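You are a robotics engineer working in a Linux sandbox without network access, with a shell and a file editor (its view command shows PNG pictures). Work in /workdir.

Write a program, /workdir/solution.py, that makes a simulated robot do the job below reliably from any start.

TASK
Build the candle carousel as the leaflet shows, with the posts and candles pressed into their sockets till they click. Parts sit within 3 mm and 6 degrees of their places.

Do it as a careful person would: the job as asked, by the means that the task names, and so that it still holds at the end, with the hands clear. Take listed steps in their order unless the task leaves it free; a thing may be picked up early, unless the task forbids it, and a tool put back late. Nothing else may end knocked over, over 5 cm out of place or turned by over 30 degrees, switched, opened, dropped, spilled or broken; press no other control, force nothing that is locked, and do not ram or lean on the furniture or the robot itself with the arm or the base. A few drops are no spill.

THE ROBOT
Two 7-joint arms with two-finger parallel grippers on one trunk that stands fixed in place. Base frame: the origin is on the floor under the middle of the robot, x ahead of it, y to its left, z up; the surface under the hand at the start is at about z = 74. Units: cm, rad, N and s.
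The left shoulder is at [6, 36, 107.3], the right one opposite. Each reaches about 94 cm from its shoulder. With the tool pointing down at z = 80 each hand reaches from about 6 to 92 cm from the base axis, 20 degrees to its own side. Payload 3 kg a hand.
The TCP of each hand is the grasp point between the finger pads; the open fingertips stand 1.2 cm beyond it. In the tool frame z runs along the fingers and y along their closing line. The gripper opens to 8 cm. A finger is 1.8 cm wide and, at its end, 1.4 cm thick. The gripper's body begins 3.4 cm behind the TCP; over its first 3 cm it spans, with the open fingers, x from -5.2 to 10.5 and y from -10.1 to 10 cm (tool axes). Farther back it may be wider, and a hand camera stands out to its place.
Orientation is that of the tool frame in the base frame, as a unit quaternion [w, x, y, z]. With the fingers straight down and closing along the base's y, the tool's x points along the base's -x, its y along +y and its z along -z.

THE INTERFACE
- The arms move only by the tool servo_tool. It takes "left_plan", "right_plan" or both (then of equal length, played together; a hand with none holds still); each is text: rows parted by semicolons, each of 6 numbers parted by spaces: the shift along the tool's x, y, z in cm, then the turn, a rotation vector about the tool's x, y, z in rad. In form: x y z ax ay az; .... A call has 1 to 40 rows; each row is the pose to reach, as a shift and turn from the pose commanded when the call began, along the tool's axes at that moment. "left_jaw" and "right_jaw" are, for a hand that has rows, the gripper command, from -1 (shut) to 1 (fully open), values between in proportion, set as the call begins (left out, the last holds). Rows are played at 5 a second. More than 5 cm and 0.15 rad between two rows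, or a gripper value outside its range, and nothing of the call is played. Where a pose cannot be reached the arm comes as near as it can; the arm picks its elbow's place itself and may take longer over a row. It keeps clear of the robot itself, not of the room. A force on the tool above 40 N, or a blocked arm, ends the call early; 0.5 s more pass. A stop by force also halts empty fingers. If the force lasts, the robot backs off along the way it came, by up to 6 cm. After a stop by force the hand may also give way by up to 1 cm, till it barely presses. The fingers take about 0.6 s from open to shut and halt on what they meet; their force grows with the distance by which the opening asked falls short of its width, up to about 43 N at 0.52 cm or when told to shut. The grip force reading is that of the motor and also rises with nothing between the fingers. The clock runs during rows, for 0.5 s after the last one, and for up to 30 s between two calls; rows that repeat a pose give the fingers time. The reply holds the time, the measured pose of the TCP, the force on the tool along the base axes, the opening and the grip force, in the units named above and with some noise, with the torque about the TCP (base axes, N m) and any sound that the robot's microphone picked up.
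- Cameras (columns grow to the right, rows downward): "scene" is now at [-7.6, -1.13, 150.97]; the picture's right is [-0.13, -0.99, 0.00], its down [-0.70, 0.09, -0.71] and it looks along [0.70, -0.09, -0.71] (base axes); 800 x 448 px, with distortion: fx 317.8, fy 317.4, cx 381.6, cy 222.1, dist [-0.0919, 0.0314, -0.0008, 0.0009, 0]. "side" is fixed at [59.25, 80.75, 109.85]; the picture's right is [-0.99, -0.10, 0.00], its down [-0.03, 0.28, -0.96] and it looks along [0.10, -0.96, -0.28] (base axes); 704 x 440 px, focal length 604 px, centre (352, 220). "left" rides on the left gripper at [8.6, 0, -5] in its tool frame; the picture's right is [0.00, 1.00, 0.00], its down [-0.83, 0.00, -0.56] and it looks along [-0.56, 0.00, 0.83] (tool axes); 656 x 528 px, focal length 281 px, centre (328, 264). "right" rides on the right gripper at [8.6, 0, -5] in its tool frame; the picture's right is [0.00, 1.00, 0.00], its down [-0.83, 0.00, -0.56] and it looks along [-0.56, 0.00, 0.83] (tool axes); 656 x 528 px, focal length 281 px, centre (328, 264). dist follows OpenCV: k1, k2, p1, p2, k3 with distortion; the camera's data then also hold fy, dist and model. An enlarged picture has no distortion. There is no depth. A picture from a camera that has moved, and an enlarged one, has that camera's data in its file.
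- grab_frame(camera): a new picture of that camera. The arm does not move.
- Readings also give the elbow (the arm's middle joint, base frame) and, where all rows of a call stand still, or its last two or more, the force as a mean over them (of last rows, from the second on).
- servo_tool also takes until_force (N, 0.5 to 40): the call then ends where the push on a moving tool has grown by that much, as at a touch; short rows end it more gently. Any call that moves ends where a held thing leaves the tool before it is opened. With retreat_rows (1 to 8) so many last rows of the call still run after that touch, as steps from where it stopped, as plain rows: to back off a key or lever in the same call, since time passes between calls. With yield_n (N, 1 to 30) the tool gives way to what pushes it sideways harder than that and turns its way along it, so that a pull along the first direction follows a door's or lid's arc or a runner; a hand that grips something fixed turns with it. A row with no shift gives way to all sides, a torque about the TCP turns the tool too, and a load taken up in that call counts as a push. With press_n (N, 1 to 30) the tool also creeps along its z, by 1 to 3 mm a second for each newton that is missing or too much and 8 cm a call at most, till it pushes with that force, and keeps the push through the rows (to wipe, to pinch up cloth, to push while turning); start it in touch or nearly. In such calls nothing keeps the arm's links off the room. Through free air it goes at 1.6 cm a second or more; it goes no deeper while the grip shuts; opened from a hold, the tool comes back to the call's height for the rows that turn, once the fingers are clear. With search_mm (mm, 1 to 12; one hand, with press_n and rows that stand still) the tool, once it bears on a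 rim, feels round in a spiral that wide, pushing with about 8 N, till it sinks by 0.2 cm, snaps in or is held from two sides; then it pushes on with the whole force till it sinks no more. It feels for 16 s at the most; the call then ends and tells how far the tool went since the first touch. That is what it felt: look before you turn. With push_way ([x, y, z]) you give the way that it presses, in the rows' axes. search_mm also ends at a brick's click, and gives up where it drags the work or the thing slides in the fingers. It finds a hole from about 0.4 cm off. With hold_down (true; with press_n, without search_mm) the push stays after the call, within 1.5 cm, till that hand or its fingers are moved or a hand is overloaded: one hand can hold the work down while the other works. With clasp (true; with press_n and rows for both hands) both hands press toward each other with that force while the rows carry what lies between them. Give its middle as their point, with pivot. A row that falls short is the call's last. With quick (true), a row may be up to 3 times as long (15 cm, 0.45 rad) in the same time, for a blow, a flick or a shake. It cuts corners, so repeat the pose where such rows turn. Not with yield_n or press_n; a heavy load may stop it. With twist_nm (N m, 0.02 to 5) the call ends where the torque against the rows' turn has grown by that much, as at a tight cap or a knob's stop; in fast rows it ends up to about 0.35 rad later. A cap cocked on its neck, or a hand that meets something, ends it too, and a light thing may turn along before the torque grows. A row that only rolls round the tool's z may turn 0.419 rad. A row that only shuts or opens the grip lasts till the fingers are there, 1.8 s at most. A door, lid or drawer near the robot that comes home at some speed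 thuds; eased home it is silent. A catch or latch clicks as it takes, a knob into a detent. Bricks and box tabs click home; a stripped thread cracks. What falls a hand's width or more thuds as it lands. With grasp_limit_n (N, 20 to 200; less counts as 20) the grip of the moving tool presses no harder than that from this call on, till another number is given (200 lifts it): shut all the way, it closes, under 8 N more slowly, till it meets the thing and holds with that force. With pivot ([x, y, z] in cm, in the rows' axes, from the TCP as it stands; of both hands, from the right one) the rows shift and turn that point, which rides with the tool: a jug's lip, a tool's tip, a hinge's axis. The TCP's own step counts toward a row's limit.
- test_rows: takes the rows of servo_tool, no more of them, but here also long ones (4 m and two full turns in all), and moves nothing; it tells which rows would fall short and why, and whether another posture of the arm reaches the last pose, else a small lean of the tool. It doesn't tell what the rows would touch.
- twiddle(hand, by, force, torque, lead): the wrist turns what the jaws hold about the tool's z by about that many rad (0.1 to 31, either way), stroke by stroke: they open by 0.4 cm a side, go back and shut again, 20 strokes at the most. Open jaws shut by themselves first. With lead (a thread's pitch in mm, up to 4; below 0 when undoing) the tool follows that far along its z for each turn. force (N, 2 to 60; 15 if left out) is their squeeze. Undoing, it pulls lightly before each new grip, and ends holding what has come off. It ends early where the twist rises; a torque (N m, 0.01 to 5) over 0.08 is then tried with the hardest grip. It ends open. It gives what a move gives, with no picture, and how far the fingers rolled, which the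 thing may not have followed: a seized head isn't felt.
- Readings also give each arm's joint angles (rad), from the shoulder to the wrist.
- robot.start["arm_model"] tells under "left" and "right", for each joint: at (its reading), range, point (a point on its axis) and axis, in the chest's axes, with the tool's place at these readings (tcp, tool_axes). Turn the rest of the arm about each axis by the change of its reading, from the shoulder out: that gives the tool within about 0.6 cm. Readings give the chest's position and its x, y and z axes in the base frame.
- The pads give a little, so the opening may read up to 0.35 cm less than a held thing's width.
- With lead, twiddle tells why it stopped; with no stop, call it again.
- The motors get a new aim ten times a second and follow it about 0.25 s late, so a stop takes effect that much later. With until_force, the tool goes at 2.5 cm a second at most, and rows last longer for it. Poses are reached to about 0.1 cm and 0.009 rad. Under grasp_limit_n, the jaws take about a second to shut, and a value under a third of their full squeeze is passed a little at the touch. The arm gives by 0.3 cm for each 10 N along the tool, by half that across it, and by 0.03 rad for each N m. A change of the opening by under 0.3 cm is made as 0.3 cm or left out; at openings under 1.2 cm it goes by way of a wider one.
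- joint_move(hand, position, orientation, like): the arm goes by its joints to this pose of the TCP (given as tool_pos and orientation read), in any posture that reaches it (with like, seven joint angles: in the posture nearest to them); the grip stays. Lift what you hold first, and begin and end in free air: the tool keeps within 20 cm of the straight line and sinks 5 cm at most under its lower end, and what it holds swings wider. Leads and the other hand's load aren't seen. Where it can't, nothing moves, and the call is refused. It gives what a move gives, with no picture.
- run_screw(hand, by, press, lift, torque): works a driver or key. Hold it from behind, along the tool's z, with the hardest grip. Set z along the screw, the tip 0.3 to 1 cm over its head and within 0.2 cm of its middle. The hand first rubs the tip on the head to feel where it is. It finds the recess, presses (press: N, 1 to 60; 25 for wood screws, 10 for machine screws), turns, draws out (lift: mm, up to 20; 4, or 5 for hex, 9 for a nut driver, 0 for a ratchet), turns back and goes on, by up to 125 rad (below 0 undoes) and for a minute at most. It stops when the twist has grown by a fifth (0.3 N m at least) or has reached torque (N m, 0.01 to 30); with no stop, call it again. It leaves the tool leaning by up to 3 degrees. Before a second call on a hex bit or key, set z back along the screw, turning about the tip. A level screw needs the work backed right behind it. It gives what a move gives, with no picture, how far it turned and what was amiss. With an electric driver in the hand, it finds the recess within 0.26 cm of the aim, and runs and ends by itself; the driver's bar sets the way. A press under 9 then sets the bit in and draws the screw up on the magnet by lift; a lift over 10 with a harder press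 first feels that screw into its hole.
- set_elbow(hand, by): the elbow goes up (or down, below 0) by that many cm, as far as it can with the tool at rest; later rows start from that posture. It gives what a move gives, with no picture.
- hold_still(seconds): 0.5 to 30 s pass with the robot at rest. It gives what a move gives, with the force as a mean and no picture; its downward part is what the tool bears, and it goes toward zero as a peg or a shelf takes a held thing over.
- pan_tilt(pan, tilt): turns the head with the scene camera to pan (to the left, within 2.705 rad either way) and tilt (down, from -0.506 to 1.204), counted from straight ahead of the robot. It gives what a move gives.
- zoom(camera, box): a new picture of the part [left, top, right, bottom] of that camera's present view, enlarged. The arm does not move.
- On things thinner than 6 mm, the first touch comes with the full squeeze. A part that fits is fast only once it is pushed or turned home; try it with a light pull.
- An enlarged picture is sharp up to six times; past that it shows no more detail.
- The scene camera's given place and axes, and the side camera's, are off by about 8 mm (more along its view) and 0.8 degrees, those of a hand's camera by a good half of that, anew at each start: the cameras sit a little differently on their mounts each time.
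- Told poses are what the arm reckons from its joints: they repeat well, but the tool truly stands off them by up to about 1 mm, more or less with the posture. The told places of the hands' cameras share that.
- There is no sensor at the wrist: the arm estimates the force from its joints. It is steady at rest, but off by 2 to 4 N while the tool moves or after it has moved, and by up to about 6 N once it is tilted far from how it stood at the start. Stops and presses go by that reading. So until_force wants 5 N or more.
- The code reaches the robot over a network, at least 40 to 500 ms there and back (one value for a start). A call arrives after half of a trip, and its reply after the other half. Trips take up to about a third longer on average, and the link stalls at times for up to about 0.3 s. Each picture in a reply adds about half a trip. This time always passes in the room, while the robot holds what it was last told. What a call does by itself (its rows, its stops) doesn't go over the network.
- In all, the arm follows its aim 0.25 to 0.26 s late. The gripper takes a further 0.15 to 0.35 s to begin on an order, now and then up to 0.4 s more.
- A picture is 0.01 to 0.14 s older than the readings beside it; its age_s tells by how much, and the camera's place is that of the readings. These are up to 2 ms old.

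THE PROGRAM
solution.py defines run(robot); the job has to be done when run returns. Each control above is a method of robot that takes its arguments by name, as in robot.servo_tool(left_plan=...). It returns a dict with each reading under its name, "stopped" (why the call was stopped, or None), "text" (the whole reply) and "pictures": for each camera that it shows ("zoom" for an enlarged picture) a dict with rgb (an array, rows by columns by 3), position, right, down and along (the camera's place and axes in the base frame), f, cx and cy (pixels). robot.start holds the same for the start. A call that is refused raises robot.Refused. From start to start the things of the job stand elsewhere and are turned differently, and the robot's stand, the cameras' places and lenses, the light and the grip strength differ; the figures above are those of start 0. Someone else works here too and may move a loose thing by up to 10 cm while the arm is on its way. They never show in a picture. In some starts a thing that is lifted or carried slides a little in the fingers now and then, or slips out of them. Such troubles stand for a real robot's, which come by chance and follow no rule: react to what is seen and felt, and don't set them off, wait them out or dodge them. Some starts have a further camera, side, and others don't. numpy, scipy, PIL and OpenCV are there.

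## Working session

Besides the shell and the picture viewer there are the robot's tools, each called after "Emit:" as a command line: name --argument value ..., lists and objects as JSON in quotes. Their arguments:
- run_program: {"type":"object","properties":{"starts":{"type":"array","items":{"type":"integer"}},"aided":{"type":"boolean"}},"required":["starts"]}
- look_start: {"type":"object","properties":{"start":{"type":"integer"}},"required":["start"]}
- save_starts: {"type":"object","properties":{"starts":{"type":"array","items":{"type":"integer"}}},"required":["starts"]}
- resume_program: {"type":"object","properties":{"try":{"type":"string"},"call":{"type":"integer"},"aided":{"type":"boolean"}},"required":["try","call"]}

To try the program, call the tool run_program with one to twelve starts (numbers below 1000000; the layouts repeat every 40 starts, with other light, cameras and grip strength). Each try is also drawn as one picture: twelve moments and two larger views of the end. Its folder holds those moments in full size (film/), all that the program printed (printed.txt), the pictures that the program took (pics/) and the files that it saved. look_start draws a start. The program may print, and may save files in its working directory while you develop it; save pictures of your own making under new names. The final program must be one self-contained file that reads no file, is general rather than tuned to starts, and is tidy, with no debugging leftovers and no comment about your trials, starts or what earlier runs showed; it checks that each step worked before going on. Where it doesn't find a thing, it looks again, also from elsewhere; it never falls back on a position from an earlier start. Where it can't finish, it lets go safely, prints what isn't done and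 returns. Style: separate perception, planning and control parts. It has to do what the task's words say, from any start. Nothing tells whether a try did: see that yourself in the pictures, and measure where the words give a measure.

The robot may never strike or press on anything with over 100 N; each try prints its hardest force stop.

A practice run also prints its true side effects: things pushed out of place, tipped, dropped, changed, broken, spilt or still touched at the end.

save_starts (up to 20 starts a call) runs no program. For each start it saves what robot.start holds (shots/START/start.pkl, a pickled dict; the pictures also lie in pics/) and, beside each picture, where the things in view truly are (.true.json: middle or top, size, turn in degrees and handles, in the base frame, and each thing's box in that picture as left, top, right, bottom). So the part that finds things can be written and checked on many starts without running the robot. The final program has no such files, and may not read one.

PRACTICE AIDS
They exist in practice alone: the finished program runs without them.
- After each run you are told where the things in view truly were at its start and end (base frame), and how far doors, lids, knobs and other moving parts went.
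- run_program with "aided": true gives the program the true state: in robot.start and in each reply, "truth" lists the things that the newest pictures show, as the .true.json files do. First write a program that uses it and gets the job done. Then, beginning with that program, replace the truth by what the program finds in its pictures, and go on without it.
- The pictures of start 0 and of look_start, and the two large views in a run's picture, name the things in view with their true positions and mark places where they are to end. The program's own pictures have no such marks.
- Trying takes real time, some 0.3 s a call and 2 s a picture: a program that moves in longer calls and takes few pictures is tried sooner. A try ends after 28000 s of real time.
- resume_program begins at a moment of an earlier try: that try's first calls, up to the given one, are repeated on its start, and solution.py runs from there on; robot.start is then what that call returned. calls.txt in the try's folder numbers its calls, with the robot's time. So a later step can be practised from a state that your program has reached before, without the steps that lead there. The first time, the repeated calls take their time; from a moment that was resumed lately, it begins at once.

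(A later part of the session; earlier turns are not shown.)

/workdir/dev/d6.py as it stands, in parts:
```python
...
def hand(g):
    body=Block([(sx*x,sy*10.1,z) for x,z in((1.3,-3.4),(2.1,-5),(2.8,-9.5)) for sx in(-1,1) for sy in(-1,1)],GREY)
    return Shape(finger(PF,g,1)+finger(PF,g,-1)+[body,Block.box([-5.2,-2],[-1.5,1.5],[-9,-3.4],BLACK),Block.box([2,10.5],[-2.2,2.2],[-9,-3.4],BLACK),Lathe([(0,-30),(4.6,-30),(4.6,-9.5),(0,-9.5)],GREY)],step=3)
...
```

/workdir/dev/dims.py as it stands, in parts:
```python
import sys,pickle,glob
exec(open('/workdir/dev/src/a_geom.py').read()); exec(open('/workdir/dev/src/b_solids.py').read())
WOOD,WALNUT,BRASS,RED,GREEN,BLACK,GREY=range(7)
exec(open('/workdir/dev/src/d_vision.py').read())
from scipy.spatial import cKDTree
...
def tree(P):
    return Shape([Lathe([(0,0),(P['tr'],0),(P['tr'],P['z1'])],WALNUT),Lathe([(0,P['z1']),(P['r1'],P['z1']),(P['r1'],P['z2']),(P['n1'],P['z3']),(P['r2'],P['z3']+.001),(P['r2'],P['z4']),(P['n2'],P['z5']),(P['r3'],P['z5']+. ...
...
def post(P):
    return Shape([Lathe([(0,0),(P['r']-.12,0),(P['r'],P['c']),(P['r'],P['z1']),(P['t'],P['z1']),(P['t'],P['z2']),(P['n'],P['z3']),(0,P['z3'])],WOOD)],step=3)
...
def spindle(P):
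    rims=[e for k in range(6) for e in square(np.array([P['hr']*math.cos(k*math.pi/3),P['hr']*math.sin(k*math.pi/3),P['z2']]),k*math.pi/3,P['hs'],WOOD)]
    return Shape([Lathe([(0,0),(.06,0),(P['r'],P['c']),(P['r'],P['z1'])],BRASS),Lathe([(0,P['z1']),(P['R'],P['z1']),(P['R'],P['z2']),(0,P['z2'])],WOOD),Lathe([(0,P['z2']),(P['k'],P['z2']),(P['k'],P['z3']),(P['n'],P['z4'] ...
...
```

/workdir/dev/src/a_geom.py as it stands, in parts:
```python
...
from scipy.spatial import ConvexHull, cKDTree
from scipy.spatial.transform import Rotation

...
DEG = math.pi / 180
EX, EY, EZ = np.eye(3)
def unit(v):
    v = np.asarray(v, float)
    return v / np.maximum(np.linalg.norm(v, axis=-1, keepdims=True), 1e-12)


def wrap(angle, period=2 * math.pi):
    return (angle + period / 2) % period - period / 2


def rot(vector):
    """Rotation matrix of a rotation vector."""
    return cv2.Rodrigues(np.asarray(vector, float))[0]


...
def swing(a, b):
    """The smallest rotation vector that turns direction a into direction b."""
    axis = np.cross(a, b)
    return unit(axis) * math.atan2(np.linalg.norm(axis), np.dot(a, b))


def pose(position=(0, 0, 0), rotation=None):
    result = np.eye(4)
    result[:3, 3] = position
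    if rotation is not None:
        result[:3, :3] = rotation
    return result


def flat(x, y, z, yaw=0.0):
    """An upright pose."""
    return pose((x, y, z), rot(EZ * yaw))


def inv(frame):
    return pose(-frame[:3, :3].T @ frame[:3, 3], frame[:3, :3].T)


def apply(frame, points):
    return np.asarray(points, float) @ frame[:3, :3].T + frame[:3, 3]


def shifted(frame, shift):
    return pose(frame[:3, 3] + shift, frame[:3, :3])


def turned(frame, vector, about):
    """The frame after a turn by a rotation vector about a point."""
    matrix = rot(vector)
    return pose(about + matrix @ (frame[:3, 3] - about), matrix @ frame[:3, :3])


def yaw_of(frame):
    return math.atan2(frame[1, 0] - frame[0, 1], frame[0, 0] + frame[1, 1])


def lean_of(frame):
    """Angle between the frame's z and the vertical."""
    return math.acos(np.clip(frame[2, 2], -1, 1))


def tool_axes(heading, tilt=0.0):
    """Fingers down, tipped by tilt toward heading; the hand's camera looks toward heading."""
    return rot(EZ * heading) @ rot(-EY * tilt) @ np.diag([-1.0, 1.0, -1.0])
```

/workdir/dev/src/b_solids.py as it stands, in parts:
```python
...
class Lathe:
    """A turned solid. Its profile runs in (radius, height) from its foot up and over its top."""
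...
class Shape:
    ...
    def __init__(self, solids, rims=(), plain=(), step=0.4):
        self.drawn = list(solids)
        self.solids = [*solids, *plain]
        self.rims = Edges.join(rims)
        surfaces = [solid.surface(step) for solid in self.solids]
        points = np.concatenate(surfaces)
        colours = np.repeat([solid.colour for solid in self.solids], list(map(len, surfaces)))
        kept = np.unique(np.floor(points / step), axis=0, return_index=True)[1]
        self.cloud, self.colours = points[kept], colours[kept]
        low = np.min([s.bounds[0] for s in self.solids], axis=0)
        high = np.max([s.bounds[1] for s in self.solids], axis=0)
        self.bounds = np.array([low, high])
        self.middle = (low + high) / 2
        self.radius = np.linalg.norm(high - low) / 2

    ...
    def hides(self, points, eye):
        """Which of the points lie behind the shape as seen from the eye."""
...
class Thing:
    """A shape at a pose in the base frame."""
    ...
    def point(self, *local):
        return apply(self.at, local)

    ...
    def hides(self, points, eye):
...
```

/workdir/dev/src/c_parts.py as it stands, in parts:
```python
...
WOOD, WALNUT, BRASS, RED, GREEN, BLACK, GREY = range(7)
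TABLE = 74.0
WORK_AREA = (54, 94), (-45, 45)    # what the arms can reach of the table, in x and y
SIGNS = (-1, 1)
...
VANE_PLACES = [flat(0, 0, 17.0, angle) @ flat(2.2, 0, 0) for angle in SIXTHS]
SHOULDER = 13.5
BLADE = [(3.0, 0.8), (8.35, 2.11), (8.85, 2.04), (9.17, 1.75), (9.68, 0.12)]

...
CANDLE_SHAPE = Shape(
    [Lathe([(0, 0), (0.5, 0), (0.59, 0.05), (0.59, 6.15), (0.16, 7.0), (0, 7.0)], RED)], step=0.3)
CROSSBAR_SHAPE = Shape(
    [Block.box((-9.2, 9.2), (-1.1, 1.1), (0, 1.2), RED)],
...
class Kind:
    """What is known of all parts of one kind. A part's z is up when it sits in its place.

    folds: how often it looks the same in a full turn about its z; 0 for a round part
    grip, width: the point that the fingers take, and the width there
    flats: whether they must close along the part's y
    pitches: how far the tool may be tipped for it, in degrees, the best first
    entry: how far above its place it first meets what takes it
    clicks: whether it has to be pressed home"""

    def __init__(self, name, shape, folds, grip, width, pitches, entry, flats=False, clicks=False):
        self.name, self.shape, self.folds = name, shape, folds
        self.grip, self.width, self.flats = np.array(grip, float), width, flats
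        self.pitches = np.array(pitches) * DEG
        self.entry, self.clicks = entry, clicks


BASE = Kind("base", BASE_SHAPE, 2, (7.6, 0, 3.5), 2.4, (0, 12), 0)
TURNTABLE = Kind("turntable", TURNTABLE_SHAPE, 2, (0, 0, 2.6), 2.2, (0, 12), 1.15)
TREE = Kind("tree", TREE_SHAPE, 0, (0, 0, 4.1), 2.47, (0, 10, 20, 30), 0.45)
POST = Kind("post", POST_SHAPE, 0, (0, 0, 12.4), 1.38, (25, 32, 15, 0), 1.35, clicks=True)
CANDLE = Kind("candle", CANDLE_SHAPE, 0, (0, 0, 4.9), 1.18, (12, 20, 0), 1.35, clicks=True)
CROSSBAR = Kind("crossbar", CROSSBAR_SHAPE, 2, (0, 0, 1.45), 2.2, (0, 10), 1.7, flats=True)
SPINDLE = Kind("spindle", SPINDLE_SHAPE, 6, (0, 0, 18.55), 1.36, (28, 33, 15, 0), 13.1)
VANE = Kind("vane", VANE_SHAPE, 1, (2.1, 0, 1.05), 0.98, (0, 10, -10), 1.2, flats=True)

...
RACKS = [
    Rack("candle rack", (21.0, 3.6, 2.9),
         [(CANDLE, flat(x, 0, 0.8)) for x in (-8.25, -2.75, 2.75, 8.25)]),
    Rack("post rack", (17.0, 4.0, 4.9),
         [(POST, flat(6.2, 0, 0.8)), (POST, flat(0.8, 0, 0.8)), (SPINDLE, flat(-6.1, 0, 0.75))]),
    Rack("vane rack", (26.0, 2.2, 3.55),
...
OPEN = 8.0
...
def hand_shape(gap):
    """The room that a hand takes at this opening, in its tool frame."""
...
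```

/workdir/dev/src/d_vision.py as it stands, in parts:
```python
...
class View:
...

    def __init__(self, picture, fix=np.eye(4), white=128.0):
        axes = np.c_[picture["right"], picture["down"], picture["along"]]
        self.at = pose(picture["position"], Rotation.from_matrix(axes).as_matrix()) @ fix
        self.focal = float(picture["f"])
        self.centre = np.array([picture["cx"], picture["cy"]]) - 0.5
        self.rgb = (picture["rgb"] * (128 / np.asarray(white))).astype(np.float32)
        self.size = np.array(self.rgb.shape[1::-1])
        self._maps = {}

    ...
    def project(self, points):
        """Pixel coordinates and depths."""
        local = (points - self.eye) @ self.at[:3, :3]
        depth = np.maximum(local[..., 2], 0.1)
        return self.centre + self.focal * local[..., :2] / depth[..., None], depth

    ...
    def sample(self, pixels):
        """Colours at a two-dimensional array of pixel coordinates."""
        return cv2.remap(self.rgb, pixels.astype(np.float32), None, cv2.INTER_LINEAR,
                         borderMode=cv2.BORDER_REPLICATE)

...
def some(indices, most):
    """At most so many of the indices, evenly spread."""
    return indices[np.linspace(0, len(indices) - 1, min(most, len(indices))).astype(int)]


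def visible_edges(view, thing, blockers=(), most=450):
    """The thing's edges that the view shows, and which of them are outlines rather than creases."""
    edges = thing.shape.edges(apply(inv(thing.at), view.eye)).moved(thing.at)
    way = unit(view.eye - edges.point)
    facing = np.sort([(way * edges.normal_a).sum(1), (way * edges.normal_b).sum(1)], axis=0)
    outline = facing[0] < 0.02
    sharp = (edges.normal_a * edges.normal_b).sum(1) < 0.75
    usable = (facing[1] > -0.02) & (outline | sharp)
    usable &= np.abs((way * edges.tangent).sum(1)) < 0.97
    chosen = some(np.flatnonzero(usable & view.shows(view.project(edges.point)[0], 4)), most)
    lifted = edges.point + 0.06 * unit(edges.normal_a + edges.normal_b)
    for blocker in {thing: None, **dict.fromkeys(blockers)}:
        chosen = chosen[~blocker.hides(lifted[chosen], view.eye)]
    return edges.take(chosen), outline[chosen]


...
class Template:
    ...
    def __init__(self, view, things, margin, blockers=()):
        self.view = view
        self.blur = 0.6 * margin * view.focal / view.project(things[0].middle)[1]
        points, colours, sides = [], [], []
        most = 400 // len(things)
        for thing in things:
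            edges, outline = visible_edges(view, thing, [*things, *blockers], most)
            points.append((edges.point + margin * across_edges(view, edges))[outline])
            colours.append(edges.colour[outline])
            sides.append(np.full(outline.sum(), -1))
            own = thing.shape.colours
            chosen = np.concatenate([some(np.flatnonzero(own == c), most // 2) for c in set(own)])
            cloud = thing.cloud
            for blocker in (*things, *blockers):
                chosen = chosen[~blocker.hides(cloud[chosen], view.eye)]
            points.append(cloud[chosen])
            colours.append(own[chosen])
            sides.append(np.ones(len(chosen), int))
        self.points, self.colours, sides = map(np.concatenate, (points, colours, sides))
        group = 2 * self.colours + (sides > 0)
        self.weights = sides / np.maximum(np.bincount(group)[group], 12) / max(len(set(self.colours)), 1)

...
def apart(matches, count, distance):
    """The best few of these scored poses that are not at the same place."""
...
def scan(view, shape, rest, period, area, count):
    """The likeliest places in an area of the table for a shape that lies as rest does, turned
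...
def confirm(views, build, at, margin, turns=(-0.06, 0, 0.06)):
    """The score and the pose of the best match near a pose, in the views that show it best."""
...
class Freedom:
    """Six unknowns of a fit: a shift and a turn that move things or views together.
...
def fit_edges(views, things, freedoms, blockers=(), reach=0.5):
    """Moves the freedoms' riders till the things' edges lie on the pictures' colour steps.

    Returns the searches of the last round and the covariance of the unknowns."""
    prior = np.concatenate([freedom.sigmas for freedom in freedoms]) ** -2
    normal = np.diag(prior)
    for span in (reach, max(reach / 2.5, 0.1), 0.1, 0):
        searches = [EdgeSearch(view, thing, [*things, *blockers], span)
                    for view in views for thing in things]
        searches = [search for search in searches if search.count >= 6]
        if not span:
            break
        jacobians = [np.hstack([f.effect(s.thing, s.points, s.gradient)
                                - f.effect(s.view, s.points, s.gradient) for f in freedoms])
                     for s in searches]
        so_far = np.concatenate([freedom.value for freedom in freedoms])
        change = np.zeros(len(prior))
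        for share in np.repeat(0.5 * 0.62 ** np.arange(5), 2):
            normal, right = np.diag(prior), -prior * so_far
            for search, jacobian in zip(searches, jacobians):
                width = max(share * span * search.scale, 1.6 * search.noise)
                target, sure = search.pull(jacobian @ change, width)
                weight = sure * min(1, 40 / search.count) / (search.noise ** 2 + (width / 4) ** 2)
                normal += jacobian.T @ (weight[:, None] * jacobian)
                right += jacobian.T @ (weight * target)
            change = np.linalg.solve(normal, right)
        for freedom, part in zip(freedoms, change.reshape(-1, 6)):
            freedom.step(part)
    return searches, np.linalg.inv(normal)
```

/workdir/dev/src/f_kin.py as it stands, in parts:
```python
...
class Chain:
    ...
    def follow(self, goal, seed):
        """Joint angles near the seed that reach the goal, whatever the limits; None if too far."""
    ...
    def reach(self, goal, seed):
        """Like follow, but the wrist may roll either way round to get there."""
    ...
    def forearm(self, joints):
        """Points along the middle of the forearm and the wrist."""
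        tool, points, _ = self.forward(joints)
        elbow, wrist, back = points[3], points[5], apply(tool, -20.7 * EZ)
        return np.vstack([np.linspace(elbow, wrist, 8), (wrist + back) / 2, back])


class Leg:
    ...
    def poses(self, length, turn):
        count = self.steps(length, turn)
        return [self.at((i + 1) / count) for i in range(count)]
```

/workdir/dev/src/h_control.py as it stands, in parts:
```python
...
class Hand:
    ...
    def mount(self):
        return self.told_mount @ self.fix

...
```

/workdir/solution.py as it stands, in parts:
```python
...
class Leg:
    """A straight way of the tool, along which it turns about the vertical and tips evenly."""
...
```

```bash
cd /workdir; python3 - <<'E'
p='/workdir/dev/src/b_solids.py'; s=open(p).read()
s=s.replace('''        colours = np.repeat([solid.colour for solid in self.solids], list(map(len, surfaces)))
''','''        colours = np.repeat([solid.colour for solid in self.solids], [len(s) for s in surfaces])
''')
open(p,'w').write(s)
p='/workdir/dev/src/c_parts.py'; s=open(p).read()
s=s.replace('''(0.16, 7.0), (0, 7.0)], RED)], step=0.3)''','''(0.16, 7.0), (0, 7.0)], RED)],
    plain=[Lathe([(0, 7.0), (0.06, 7.0), (0.06, 7.7), (0, 7.7)], GREY)], step=0.3)''')
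s=s.replace('(54, 94), (-45, 45) ','(54, 94), (-58, 58) ')
s=s.replace('''    clicks: whether it has to be pressed home"""

    def __init__(self, name, shape, folds, grip, width, pitches, entry, flats=False, clicks=False):''','''    window: the radius round its foot that has to be seen to line it up
    clicks: whether it has to be pressed home"""

    def __init__(self, name, shape, folds, grip, width, pitches, entry, window=3.0, flats=False,
                 clicks=False):''')
s=s.replace('''        self.entry, self.clicks = entry, clicks
''','''        self.entry, self.window, self.clicks = entry, window, clicks
        self.period = 2 * math.pi / folds if folds else 0.0

    def alone(self, at):
        return [Thing(self.shape, at)]
''')
s=s.replace("(0, 12), 1.15)","(0, 12), 1.15, 9.5)").replace("(0, 10, 20, 30), 0.45)","(0, 10, 20, 30), 0.45, 4.0)").replace("(0, 10), 1.7, flats=True)","(0, 10), 1.7, 9.0, flats=True)").replace("(0, 10, -10), 1.2, flats=True)","(0, 10, -10), 1.2, 3.8, flats=True)")
open(p,'w').write(s)
p='/workdir/dev/src/d_vision.py'; s=open(p).read()
s=s.replace('''            chosen = np.concatenate([some(np.flatnonzero(own == c), most // 2) for c in set(own)])
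''','''            chosen = np.concatenate([some(np.flatnonzero(own == colour), most // 2)
                                     for colour in set(own) - {GREY}])
''')
s=s.replace('''    def __init__(self, picture, fix=np.eye(4), white=128.0):
''','''    def __init__(self, picture, fix=np.eye(4), white=128.0, blockers=()):
        self.blockers = list(blockers)    # the hands, as they stood when it was taken
''')
s=s.replace("for blocker in {thing: None, **dict.fromkeys(blockers)}:","for blocker in dict.fromkeys([thing, *blockers, *view.blockers]):")
s=s.replace("for blocker in (*things, *blockers):","for blocker in (*things, *blockers, *view.blockers):")
open(p,'w').write(s)
E
cat > dev/src/e_world.py <<'E'
class Part(Thing):
    """One part of the kit. Its host is the rack or the part that it sits in, if any."""

    def __init__(self, kind, at, host=None):
        super().__init__(kind.shape, at)
        self.kind, self.host = kind, host
        self.seat = None

    @property
    def hold_point(self):
        return self.point(*self.kind.grip)


class Seat:
    """A place in the carousel. Its guides are the things that a part is lined up with."""

    def __init__(self, kind, host, local):
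        self.kind, self.host, self.local = kind, host, local
        self.guides = [host]

    @property
    def at(self):
        return self.host.at @ self.local

    def nearest(self, at):
        """Of the poses that fill the seat equally well, the one nearest to this pose."""
        yaw = yaw_of(inv(self.at) @ at)
        spare = wrap(yaw, self.kind.period) if self.kind.period else 0.0
        return self.at @ flat(0, 0, 0, yaw - spare)

    def error(self, at):
        """How far a part at this pose is off to the side, too high, leaning and turned."""
        offset = inv(self.nearest(at)) @ at
        return math.hypot(*offset[:2, 3]), offset[2, 3], lean_of(offset), yaw_of(offset)


class TenonSeat(Seat):
    """The crossbar's place, on the shoulders of the two posts."""

    def __init__(self, posts):
        super().__init__(CROSSBAR, posts[0], None)
        self.guides = posts

    @property
    def at(self):
        a, b = (post.point(0, 0, SHOULDER + 1.2) for post in self.guides)
        return flat(*((a + b) / 2 - 1.2 * EZ), math.atan2(*(b - a)[1::-1]))


class SpindleSeat(Seat):
    """The spindle's place, in the turntable's hub and through the crossbar's middle hole."""

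    def __init__(self, turntable, crossbar):
        super().__init__(SPINDLE, turntable, flat(0, 0, SPINDLE_FOOT))
        self.guides = [crossbar]

    @property
    def at(self):
        foot, crossbar = (self.host.at @ self.local)[:3, 3], self.guides[0]
        upright = flat(*foot, yaw_of(crossbar.at))
        return turned(upright, swing(EZ, crossbar.point(0, 0, 1.2) - foot), foot)


class World:
    """Where the racks and the parts are, as far as the pictures have shown."""

    def __init__(self):
        self.racks, self.parts = [], []

    def of_kind(self, kind):
        return [part for part in self.parts if part.kind is kind]

    def things(self, *left_out):
        return [thing for thing in self.racks + self.parts if thing not in left_out]

    def family(self, thing):
        """The thing and all that it carries."""
        return [thing, *(member for part in self.parts if part.host is thing
                         for member in self.family(part))]

    def move(self, thing, at):
        change = at @ inv(thing.at)
        for member in self.family(thing):
            member.at = change @ member.at

    def freedom(self, thing, sigmas, frame=None):
        frame = thing.at if frame is None else frame
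        return Freedom(sigmas, *((member, frame) for member in self.family(thing)))

    def on_table(self, thing, shift=0.4, turn=0.05):
        return self.freedom(thing, (shift, shift, 0.04, 0, 0, turn), pose(thing.middle))

    def fit(self, views, things, freedoms, reach=0.4):
        """Fits the things to the views; returns for each how much of its outline was found.

        The first view is the one whose arm will act, so the others yield to it."""
        slack = [Freedom([0.12 if i else 0.04] * 3 + [0.002 if i else 0.001] * 3, (view, view.at))
                 for i, view in enumerate(views)]
        searches = fit_edges(views, things, freedoms + slack, self.things(), reach)
        return [support([s for s in searches if s.thing is thing]) for thing in things]


def support(searches):
    counts = [search.outline.sum() for search in searches]
    return float(np.dot([search.support() for search in searches], counts)) / max(sum(counts), 1)


def find(views, leads, shape, build, period, count, margin):
    """Scored poses of upright things, scanned for in the lead views and judged in all."""
    places = [at for view in leads
              for at in scan(view, shape, flat(0, 0, TABLE), period, WORK_AREA, count + 2)]
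    return apart([confirm(views, build, at, margin) for at in places], count, 3)


def read_table(views_by_hand):
    """Finds the kit in pictures taken from several sides; the first of each hand's pictures is an
    overview. Returns the world, each hand's camera correction, and the names of missing things."""
    world, missing = World(), []
    views = [view for some_views in views_by_hand for view in some_views]
    leads = [some_views[0] for some_views in views_by_hand]
    for kind, count in ((BASE, 1), (TURNTABLE, 1), (CROSSBAR, 1), (TREE, 2)):
        matches = find(views, leads, kind.shape, kind.alone, kind.period, count, 0.6)
        world.parts += [Part(kind, at) for _, at in matches]
        missing += [kind.name] * (count - len(matches))
    mounts = [Freedom([0.4] * 3 + [0.01] * 3, *((view, view.at) for view in some_views))
              for some_views in views_by_hand]
    freedoms = mounts + [Freedom([0.04] * 3 + [0.001] * 3, (view, view.at)) for view in views]
    freedoms += [world.on_table(part, 1.0, 0.1) for part in world.parts]
    fit_edges(views, world.parts, freedoms, reach=1.5)
    for rack in RACKS:
        places = [at @ flat(0, 0, 0, turn) for view in leads for turn in (0, math.pi)
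                  for at in scan(view, rack.shape, flat(0, 0, TABLE), math.pi, WORK_AREA, 3)]
        matches = apart([confirm(views, rack.filled, at, 0.4) for at in places], 1, 3)
        if not matches:
            missing.append(rack.name)
            continue
        block = Thing(rack.shape, matches[0][1])
        world.racks.append(block)
        world.parts += [Part(kind, block.at @ slot, block) for kind, slot in rack.slots]
        freedoms.append(world.on_table(block))
    loose = [part for part in world.parts if not part.host]
    searches = fit_edges(views, loose + world.racks, freedoms, world.parts, reach=0.6)
    for thing in loose + world.racks:
        if support([search for search in searches if search.thing is thing]) < 0.5:
            missing.append(thing.kind.name if thing in loose else "rack")
    return world, [mount.total for mount in mounts], missing


def hub_turn(view, spindle, blockers):
    """The turn of the spindle that puts its square holes on the dark spots of its hub."""
    turns = np.arange(-30, 30, 2) * DEG
    spots = np.array([[apply(spindle.at @ flat(0, 0, 0, turn), place[:3, 3])
                       for place in VANE_PLACES] for turn in turns])
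    hidden = np.zeros(spots.shape[:2], bool)
    for blocker in (spindle, *blockers, *view.blockers):
        hidden |= blocker.hides(spots.reshape(-1, 3) + 0.1 * EZ, view.eye).reshape(hidden.shape)
    light = view.sample(view.project(spots)[0]).mean(2)
    dark = np.where(hidden, 0, np.maximum(np.median(light) - light, 0)).sum(1)
    return turns[(np.roll(dark, 2) + np.roll(dark, 1) + dark + np.roll(dark, -1)
                  + np.roll(dark, -2)).argmax()]


E
python3 - <<'E'
p='/workdir/dev/src/e_world.py'; s=open(p).read()
a=s.index('def find('); b=s.index('def read_table'); s=s[:a]+s[b:]
s=s.replace('''        matches = find(views, leads, kind.shape, kind.alone, kind.period, count, 0.6)
''','''        places = [at for view in leads
                  for at in scan(view, kind.shape, upright, kind.period, WORK_AREA, count + 1)]
        matches = apart([confirm(views, kind.alone, at, 0.6) for at in places], count, 3)
''').replace("    world, missing = World(), []\n","    world, missing, upright = World(), [], flat(0, 0, TABLE)\n")
s=s.replace('''for view in leads for turn in (0, math.pi)
                  for at in scan(view, rack.shape, flat(0, 0, TABLE), math.pi, WORK_AREA, 3)]''','''for view in leads
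                  for at in scan(view, rack.shape, upright, math.pi, WORK_AREA, 3)
                  for turn in (0, math.pi)]''')
open(p,'w').write(s)
p='/workdir/dev/src/d_vision.py'; s=open(p).read()
s=s.replace('''    Returns the searches of the last round and the covariance of the unknowns."""''','''    Returns the searches of the last round."""''').replace("    normal = np.diag(prior)\n    for span","    for span").replace("return searches, np.linalg.inv(normal)","return searches")
s=s.replace('''        if not span:
            break
''','''        if not span or not searches:
            break
''')
open(p,'w').write(s+"\n")
p='/workdir/dev/src/c_parts.py'; s=open(p).read()
s=s.replace("SHOULDER = 13.5\n","SHOULDER = 13.5         # of a post, above its foot\nSOCKET_FLOOR = 1.98     # above the base's foot\nPIN_COLLAR = 2.45\nSPINDLE_FOOT = 1.3      # above the turntable's foot\n")
open(p,'w').write(s)
E
cat > dev/src/g_plan.py <<'E'
class Space:
    """The room that one arm has among the things and, if it is given, the other arm."""
    ARM_RADIUS, ARM_MARGIN = 6.0, 3.0
    HAND_BALLS = np.array([(0, -7.5, -6.5), (0, 0, -6.5), (0, 7.5, -6.5), (6.5, 0, -6.5),
                           (0, 0, -2), (0, 0, -14)])

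    def __init__(self, chain, things, other_arm=None):
        self.chain, self.other_arm = chain, other_arm
        self.points = np.concatenate([thing.cloud for thing in things])
        self.tree = cKDTree(self.points)

    @staticmethod
    def balls(chain, tool, joints):
        """Middles of balls of the arm's radius that fill the hand and the forearm."""
        return np.vstack([apply(tool, Space.HAND_BALLS), chain.forearm(joints)])

    def room(self, tool, joints, gap, load=None):
        """The least distance to anything but the table, up to a few cm; load is a cloud of points
        in the tool frame."""
        shape = hand_shape(round(gap, 1))
        near = apply(inv(tool), self.points)
        near = near[((near > shape.bounds[0] - 4) & (near < shape.bounds[1] + 4)).all(1)]
        rooms = [solid.distance(near).min(initial=4) for solid in shape.solids]
        rooms.append(self.nearest(self.chain.forearm(joints), 10) - self.ARM_RADIUS)
        if load is not None:
            rooms.append(self.nearest(apply(tool, load), 4))
        if self.other_arm is not None:
            apart_by = cdist(self.balls(self.chain, tool, joints), self.other_arm).min()
            rooms.append(apart_by - 2 * self.ARM_RADIUS - self.ARM_MARGIN)
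        return min(rooms)

    def nearest(self, points, most):
        return min(self.tree.query(points, distance_upper_bound=most)[0].min(), most)


def over_table(tool, gap, load=None):
    """How high the lowest point of the hand and its load is above the table."""
    points = hand_shape(round(gap, 1)).cloud
    return apply(tool, points if load is None else np.vstack([points, load]))[:, 2].min() - TABLE


def plan_route(space, start, joints, goal, gap, load=None, margin=1.5):
    """Legs that take the tool to the goal, as low as is safe; None if there is no such way."""
    chain = space.chain
    end_joints = chain.reach(goal, joints)
    if end_joints is None:
        return None

    def room(tool, angles):
        return min(space.room(tool, angles, gap, load), over_table(tool, gap, load))

    ends = [(start, room(start, joints)), (goal, room(goal, end_joints))]

    def needed(tool):
        """Near its ends a route may be as tight as they are."""
        return min(margin, *(end_room - 0.2 + 0.3 * math.dist(tool[:2, 3], end[:2, 3])
                             + 1.5 * np.linalg.norm(tool[:3, :3] - end[:3, :3])
                             for end, end_room in ends))

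    def passable(legs, need):
        angles, least_slack = joints, min(0.06, chain.slack(joints) - 0.02)
        for tool in (tool for leg in legs for tool in leg.poses(2.5, 0.2)):
            angles = chain.follow(tool, angles)
            if chain.slack(angles) < least_slack or room(tool, angles) < need(tool):
                return False
        return True

    def at_height(tool, height):
        return shifted(tool, (height - tool[2, 3]) * EZ)

    roll = end_joints[chain.ROLL] - joints[chain.ROLL]
    likely = abs(Leg(start, goal).twist - roll) > math.pi
    for long_way in (likely, not likely):
        direct = [Leg(start, goal, long_way)]
        if passable(direct, lambda tool: 2 * margin):
            return direct
        for height in np.arange(max(start[2, 3], goal[2, 3]), CEILING, 1.5):
            up, over = at_height(start, height), at_height(goal, height)
            legs = [Leg(start, up), Leg(up, over, long_way), Leg(over, goal)]
            legs = [leg for leg in legs if leg.length > 0.01 or leg.turn > 0.001]
            if passable(legs, needed):
                return legs
    return None


CEILING = TABLE + 46
SPINS = np.arange(24) * 15 * DEG


def stance_cost(space, seed, tool, gap, lift):
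    """How awkward it is to come straight down by lift to this pose; infinite if it can't be."""
    chain = space.chain
    if over_table(tool, gap) < 0.12:
        return math.inf
    joints = chain.reach(tool, seed)
    slack, room = chain.slack(joints), 4.0
    for height in np.linspace(0, lift, 4):
        if slack < 0.12 or room < 0.35:
            return math.inf
        raised = shifted(tool, height * EZ)
        joints = chain.follow(raised, joints)
        slack = min(slack, chain.slack(joints))
        if joints is not None:
            room = min(room, space.room(raised, joints, gap))
    if slack < 0.12 or room < 0.35:
        return math.inf
    return (4 * max(0, 0.5 - slack) + 1.5 * max(0, 1.6 - room)
            + 0.1 * abs(joints[chain.ROLL] + 0.3))


class Transfer:
    """How a part gets to a seat: hold is the tool's pose in the part, roll a small lean of the
    tool for the sake of reach, and goal the pose that the part is given."""

    def __init__(self, cost, hand, part, hold, roll, seat, goal):
        self.cost, self.hand, self.part, self.hold, self.roll = cost, hand, part, hold, roll
        self.seat, self.goal = seat, goal

    @property
    def pick(self):
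        return self.part.at @ self.hold @ pose(rotation=rot(self.roll * EX))


def opening(kind):
    return kind.width + 1.5


def plan_transfer(hand, world, part, seats):
    """The least awkward way for a hand to take the part to one of the seats, or None."""
    kind, gap, seed = part.kind, opening(part.kind), hand.joints
    space = Space(hand.chain, world.things(*world.family(part)))
    itself = Space(hand.chain, [part])
    turns = np.arange(kind.folds) * kind.period if kind.folds else SPINS
    costs, best = {}, None

    def cost_of(tool, lift):
        key = (tool.round(2) + 0.0).tobytes()
        if key not in costs:
            costs[key] = stance_cost(space, seed, tool, gap, lift)
        return costs[key]

    for rank, pitch in enumerate(kind.pitches):
        if best and best.cost < 0.4 * rank:
            break
        for spin in (0, math.pi) if kind.flats else SPINS:
            hold = pose(kind.grip, tool_axes(spin, pitch))
            if itself.room(part.at @ hold, seed, gap) < 0.05:
                continue
            picks = [Transfer(0.4 * rank + 0.3 * (kind is VANE and spin > 0), hand, part, hold,
                              roll * DEG, None, None)
                     for roll in ((0, -4, 4) if kind.flats and part.host else (0,))]
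            for pick in picks:
                pick.cost += cost_of(pick.pick, 6) + 4 * abs(pick.roll)
            pick = min(picks, key=lambda transfer: transfer.cost)
            if pick.cost >= (best.cost if best else math.inf):
                continue
            for seat, turn in itertools.product(seats, turns):
                goal = seat.at @ flat(0, 0, 0, turn)
                cost = pick.cost + cost_of(goal @ hold, kind.entry + 4)
                if cost < (best.cost if best else math.inf):
                    best = Transfer(cost, hand, part, hold, pick.roll, seat, goal)
    return best


def viewpoints(hand, space, target, keys, blockers, other_eye=None):
    """Poses of the tool from which the hand's camera sees the key points round a target, the best
    first. With another camera's place given, they look at the target from another side."""
    eye_now = (hand.tool @ hand.mount)[:3, 3]
    rated = []
    for heading, dip, distance in itertools.product(SPINS, np.array([22, 35, 48]) * DEG,
                                                    (25, 31, 37)):
        sight = rot(heading * EZ) @ rot(dip * EY) @ EX
        eye = target - distance * sight
        if hand.sign * (eye - target)[1] < 4:
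            continue
        axes = tool_axes(heading, max(0, 45 * DEG - dip))
        cost = distance / 12 + math.dist(eye, eye_now) / 40
        if other_eye is not None:
            cost += 6 * abs(sight @ unit(target - other_eye)) ** 2
        rated.append((cost, eye, pose(eye - axes @ hand.mount[:3, 3], axes)))
    found = []
    for cost, eye, tool in sorted(rated, key=lambda entry: entry[0]):
        if len(found) >= 3 and cost > found[2][0]:
            break
        joints = hand.chain.reach(tool, hand.joints)
        if (hand.chain.slack(joints) < 0.25 or over_table(tool, OPEN) < 3
                or space.room(tool, joints, OPEN) < 3):
            continue
        hidden = np.any([blocker.hides(keys, eye) for blocker in blockers], axis=0)
        found = sorted([*found, (cost + 8 * hidden.mean(), tool)], key=lambda entry: entry[0])
    return [tool for _, tool in found[:6]]


E
sed -i 's/^from scipy.spatial.transform/from scipy.spatial.distance import cdist\nfrom scipy.spatial.transform/' dev/src/a_geom.py
```

```text
(no output)
```

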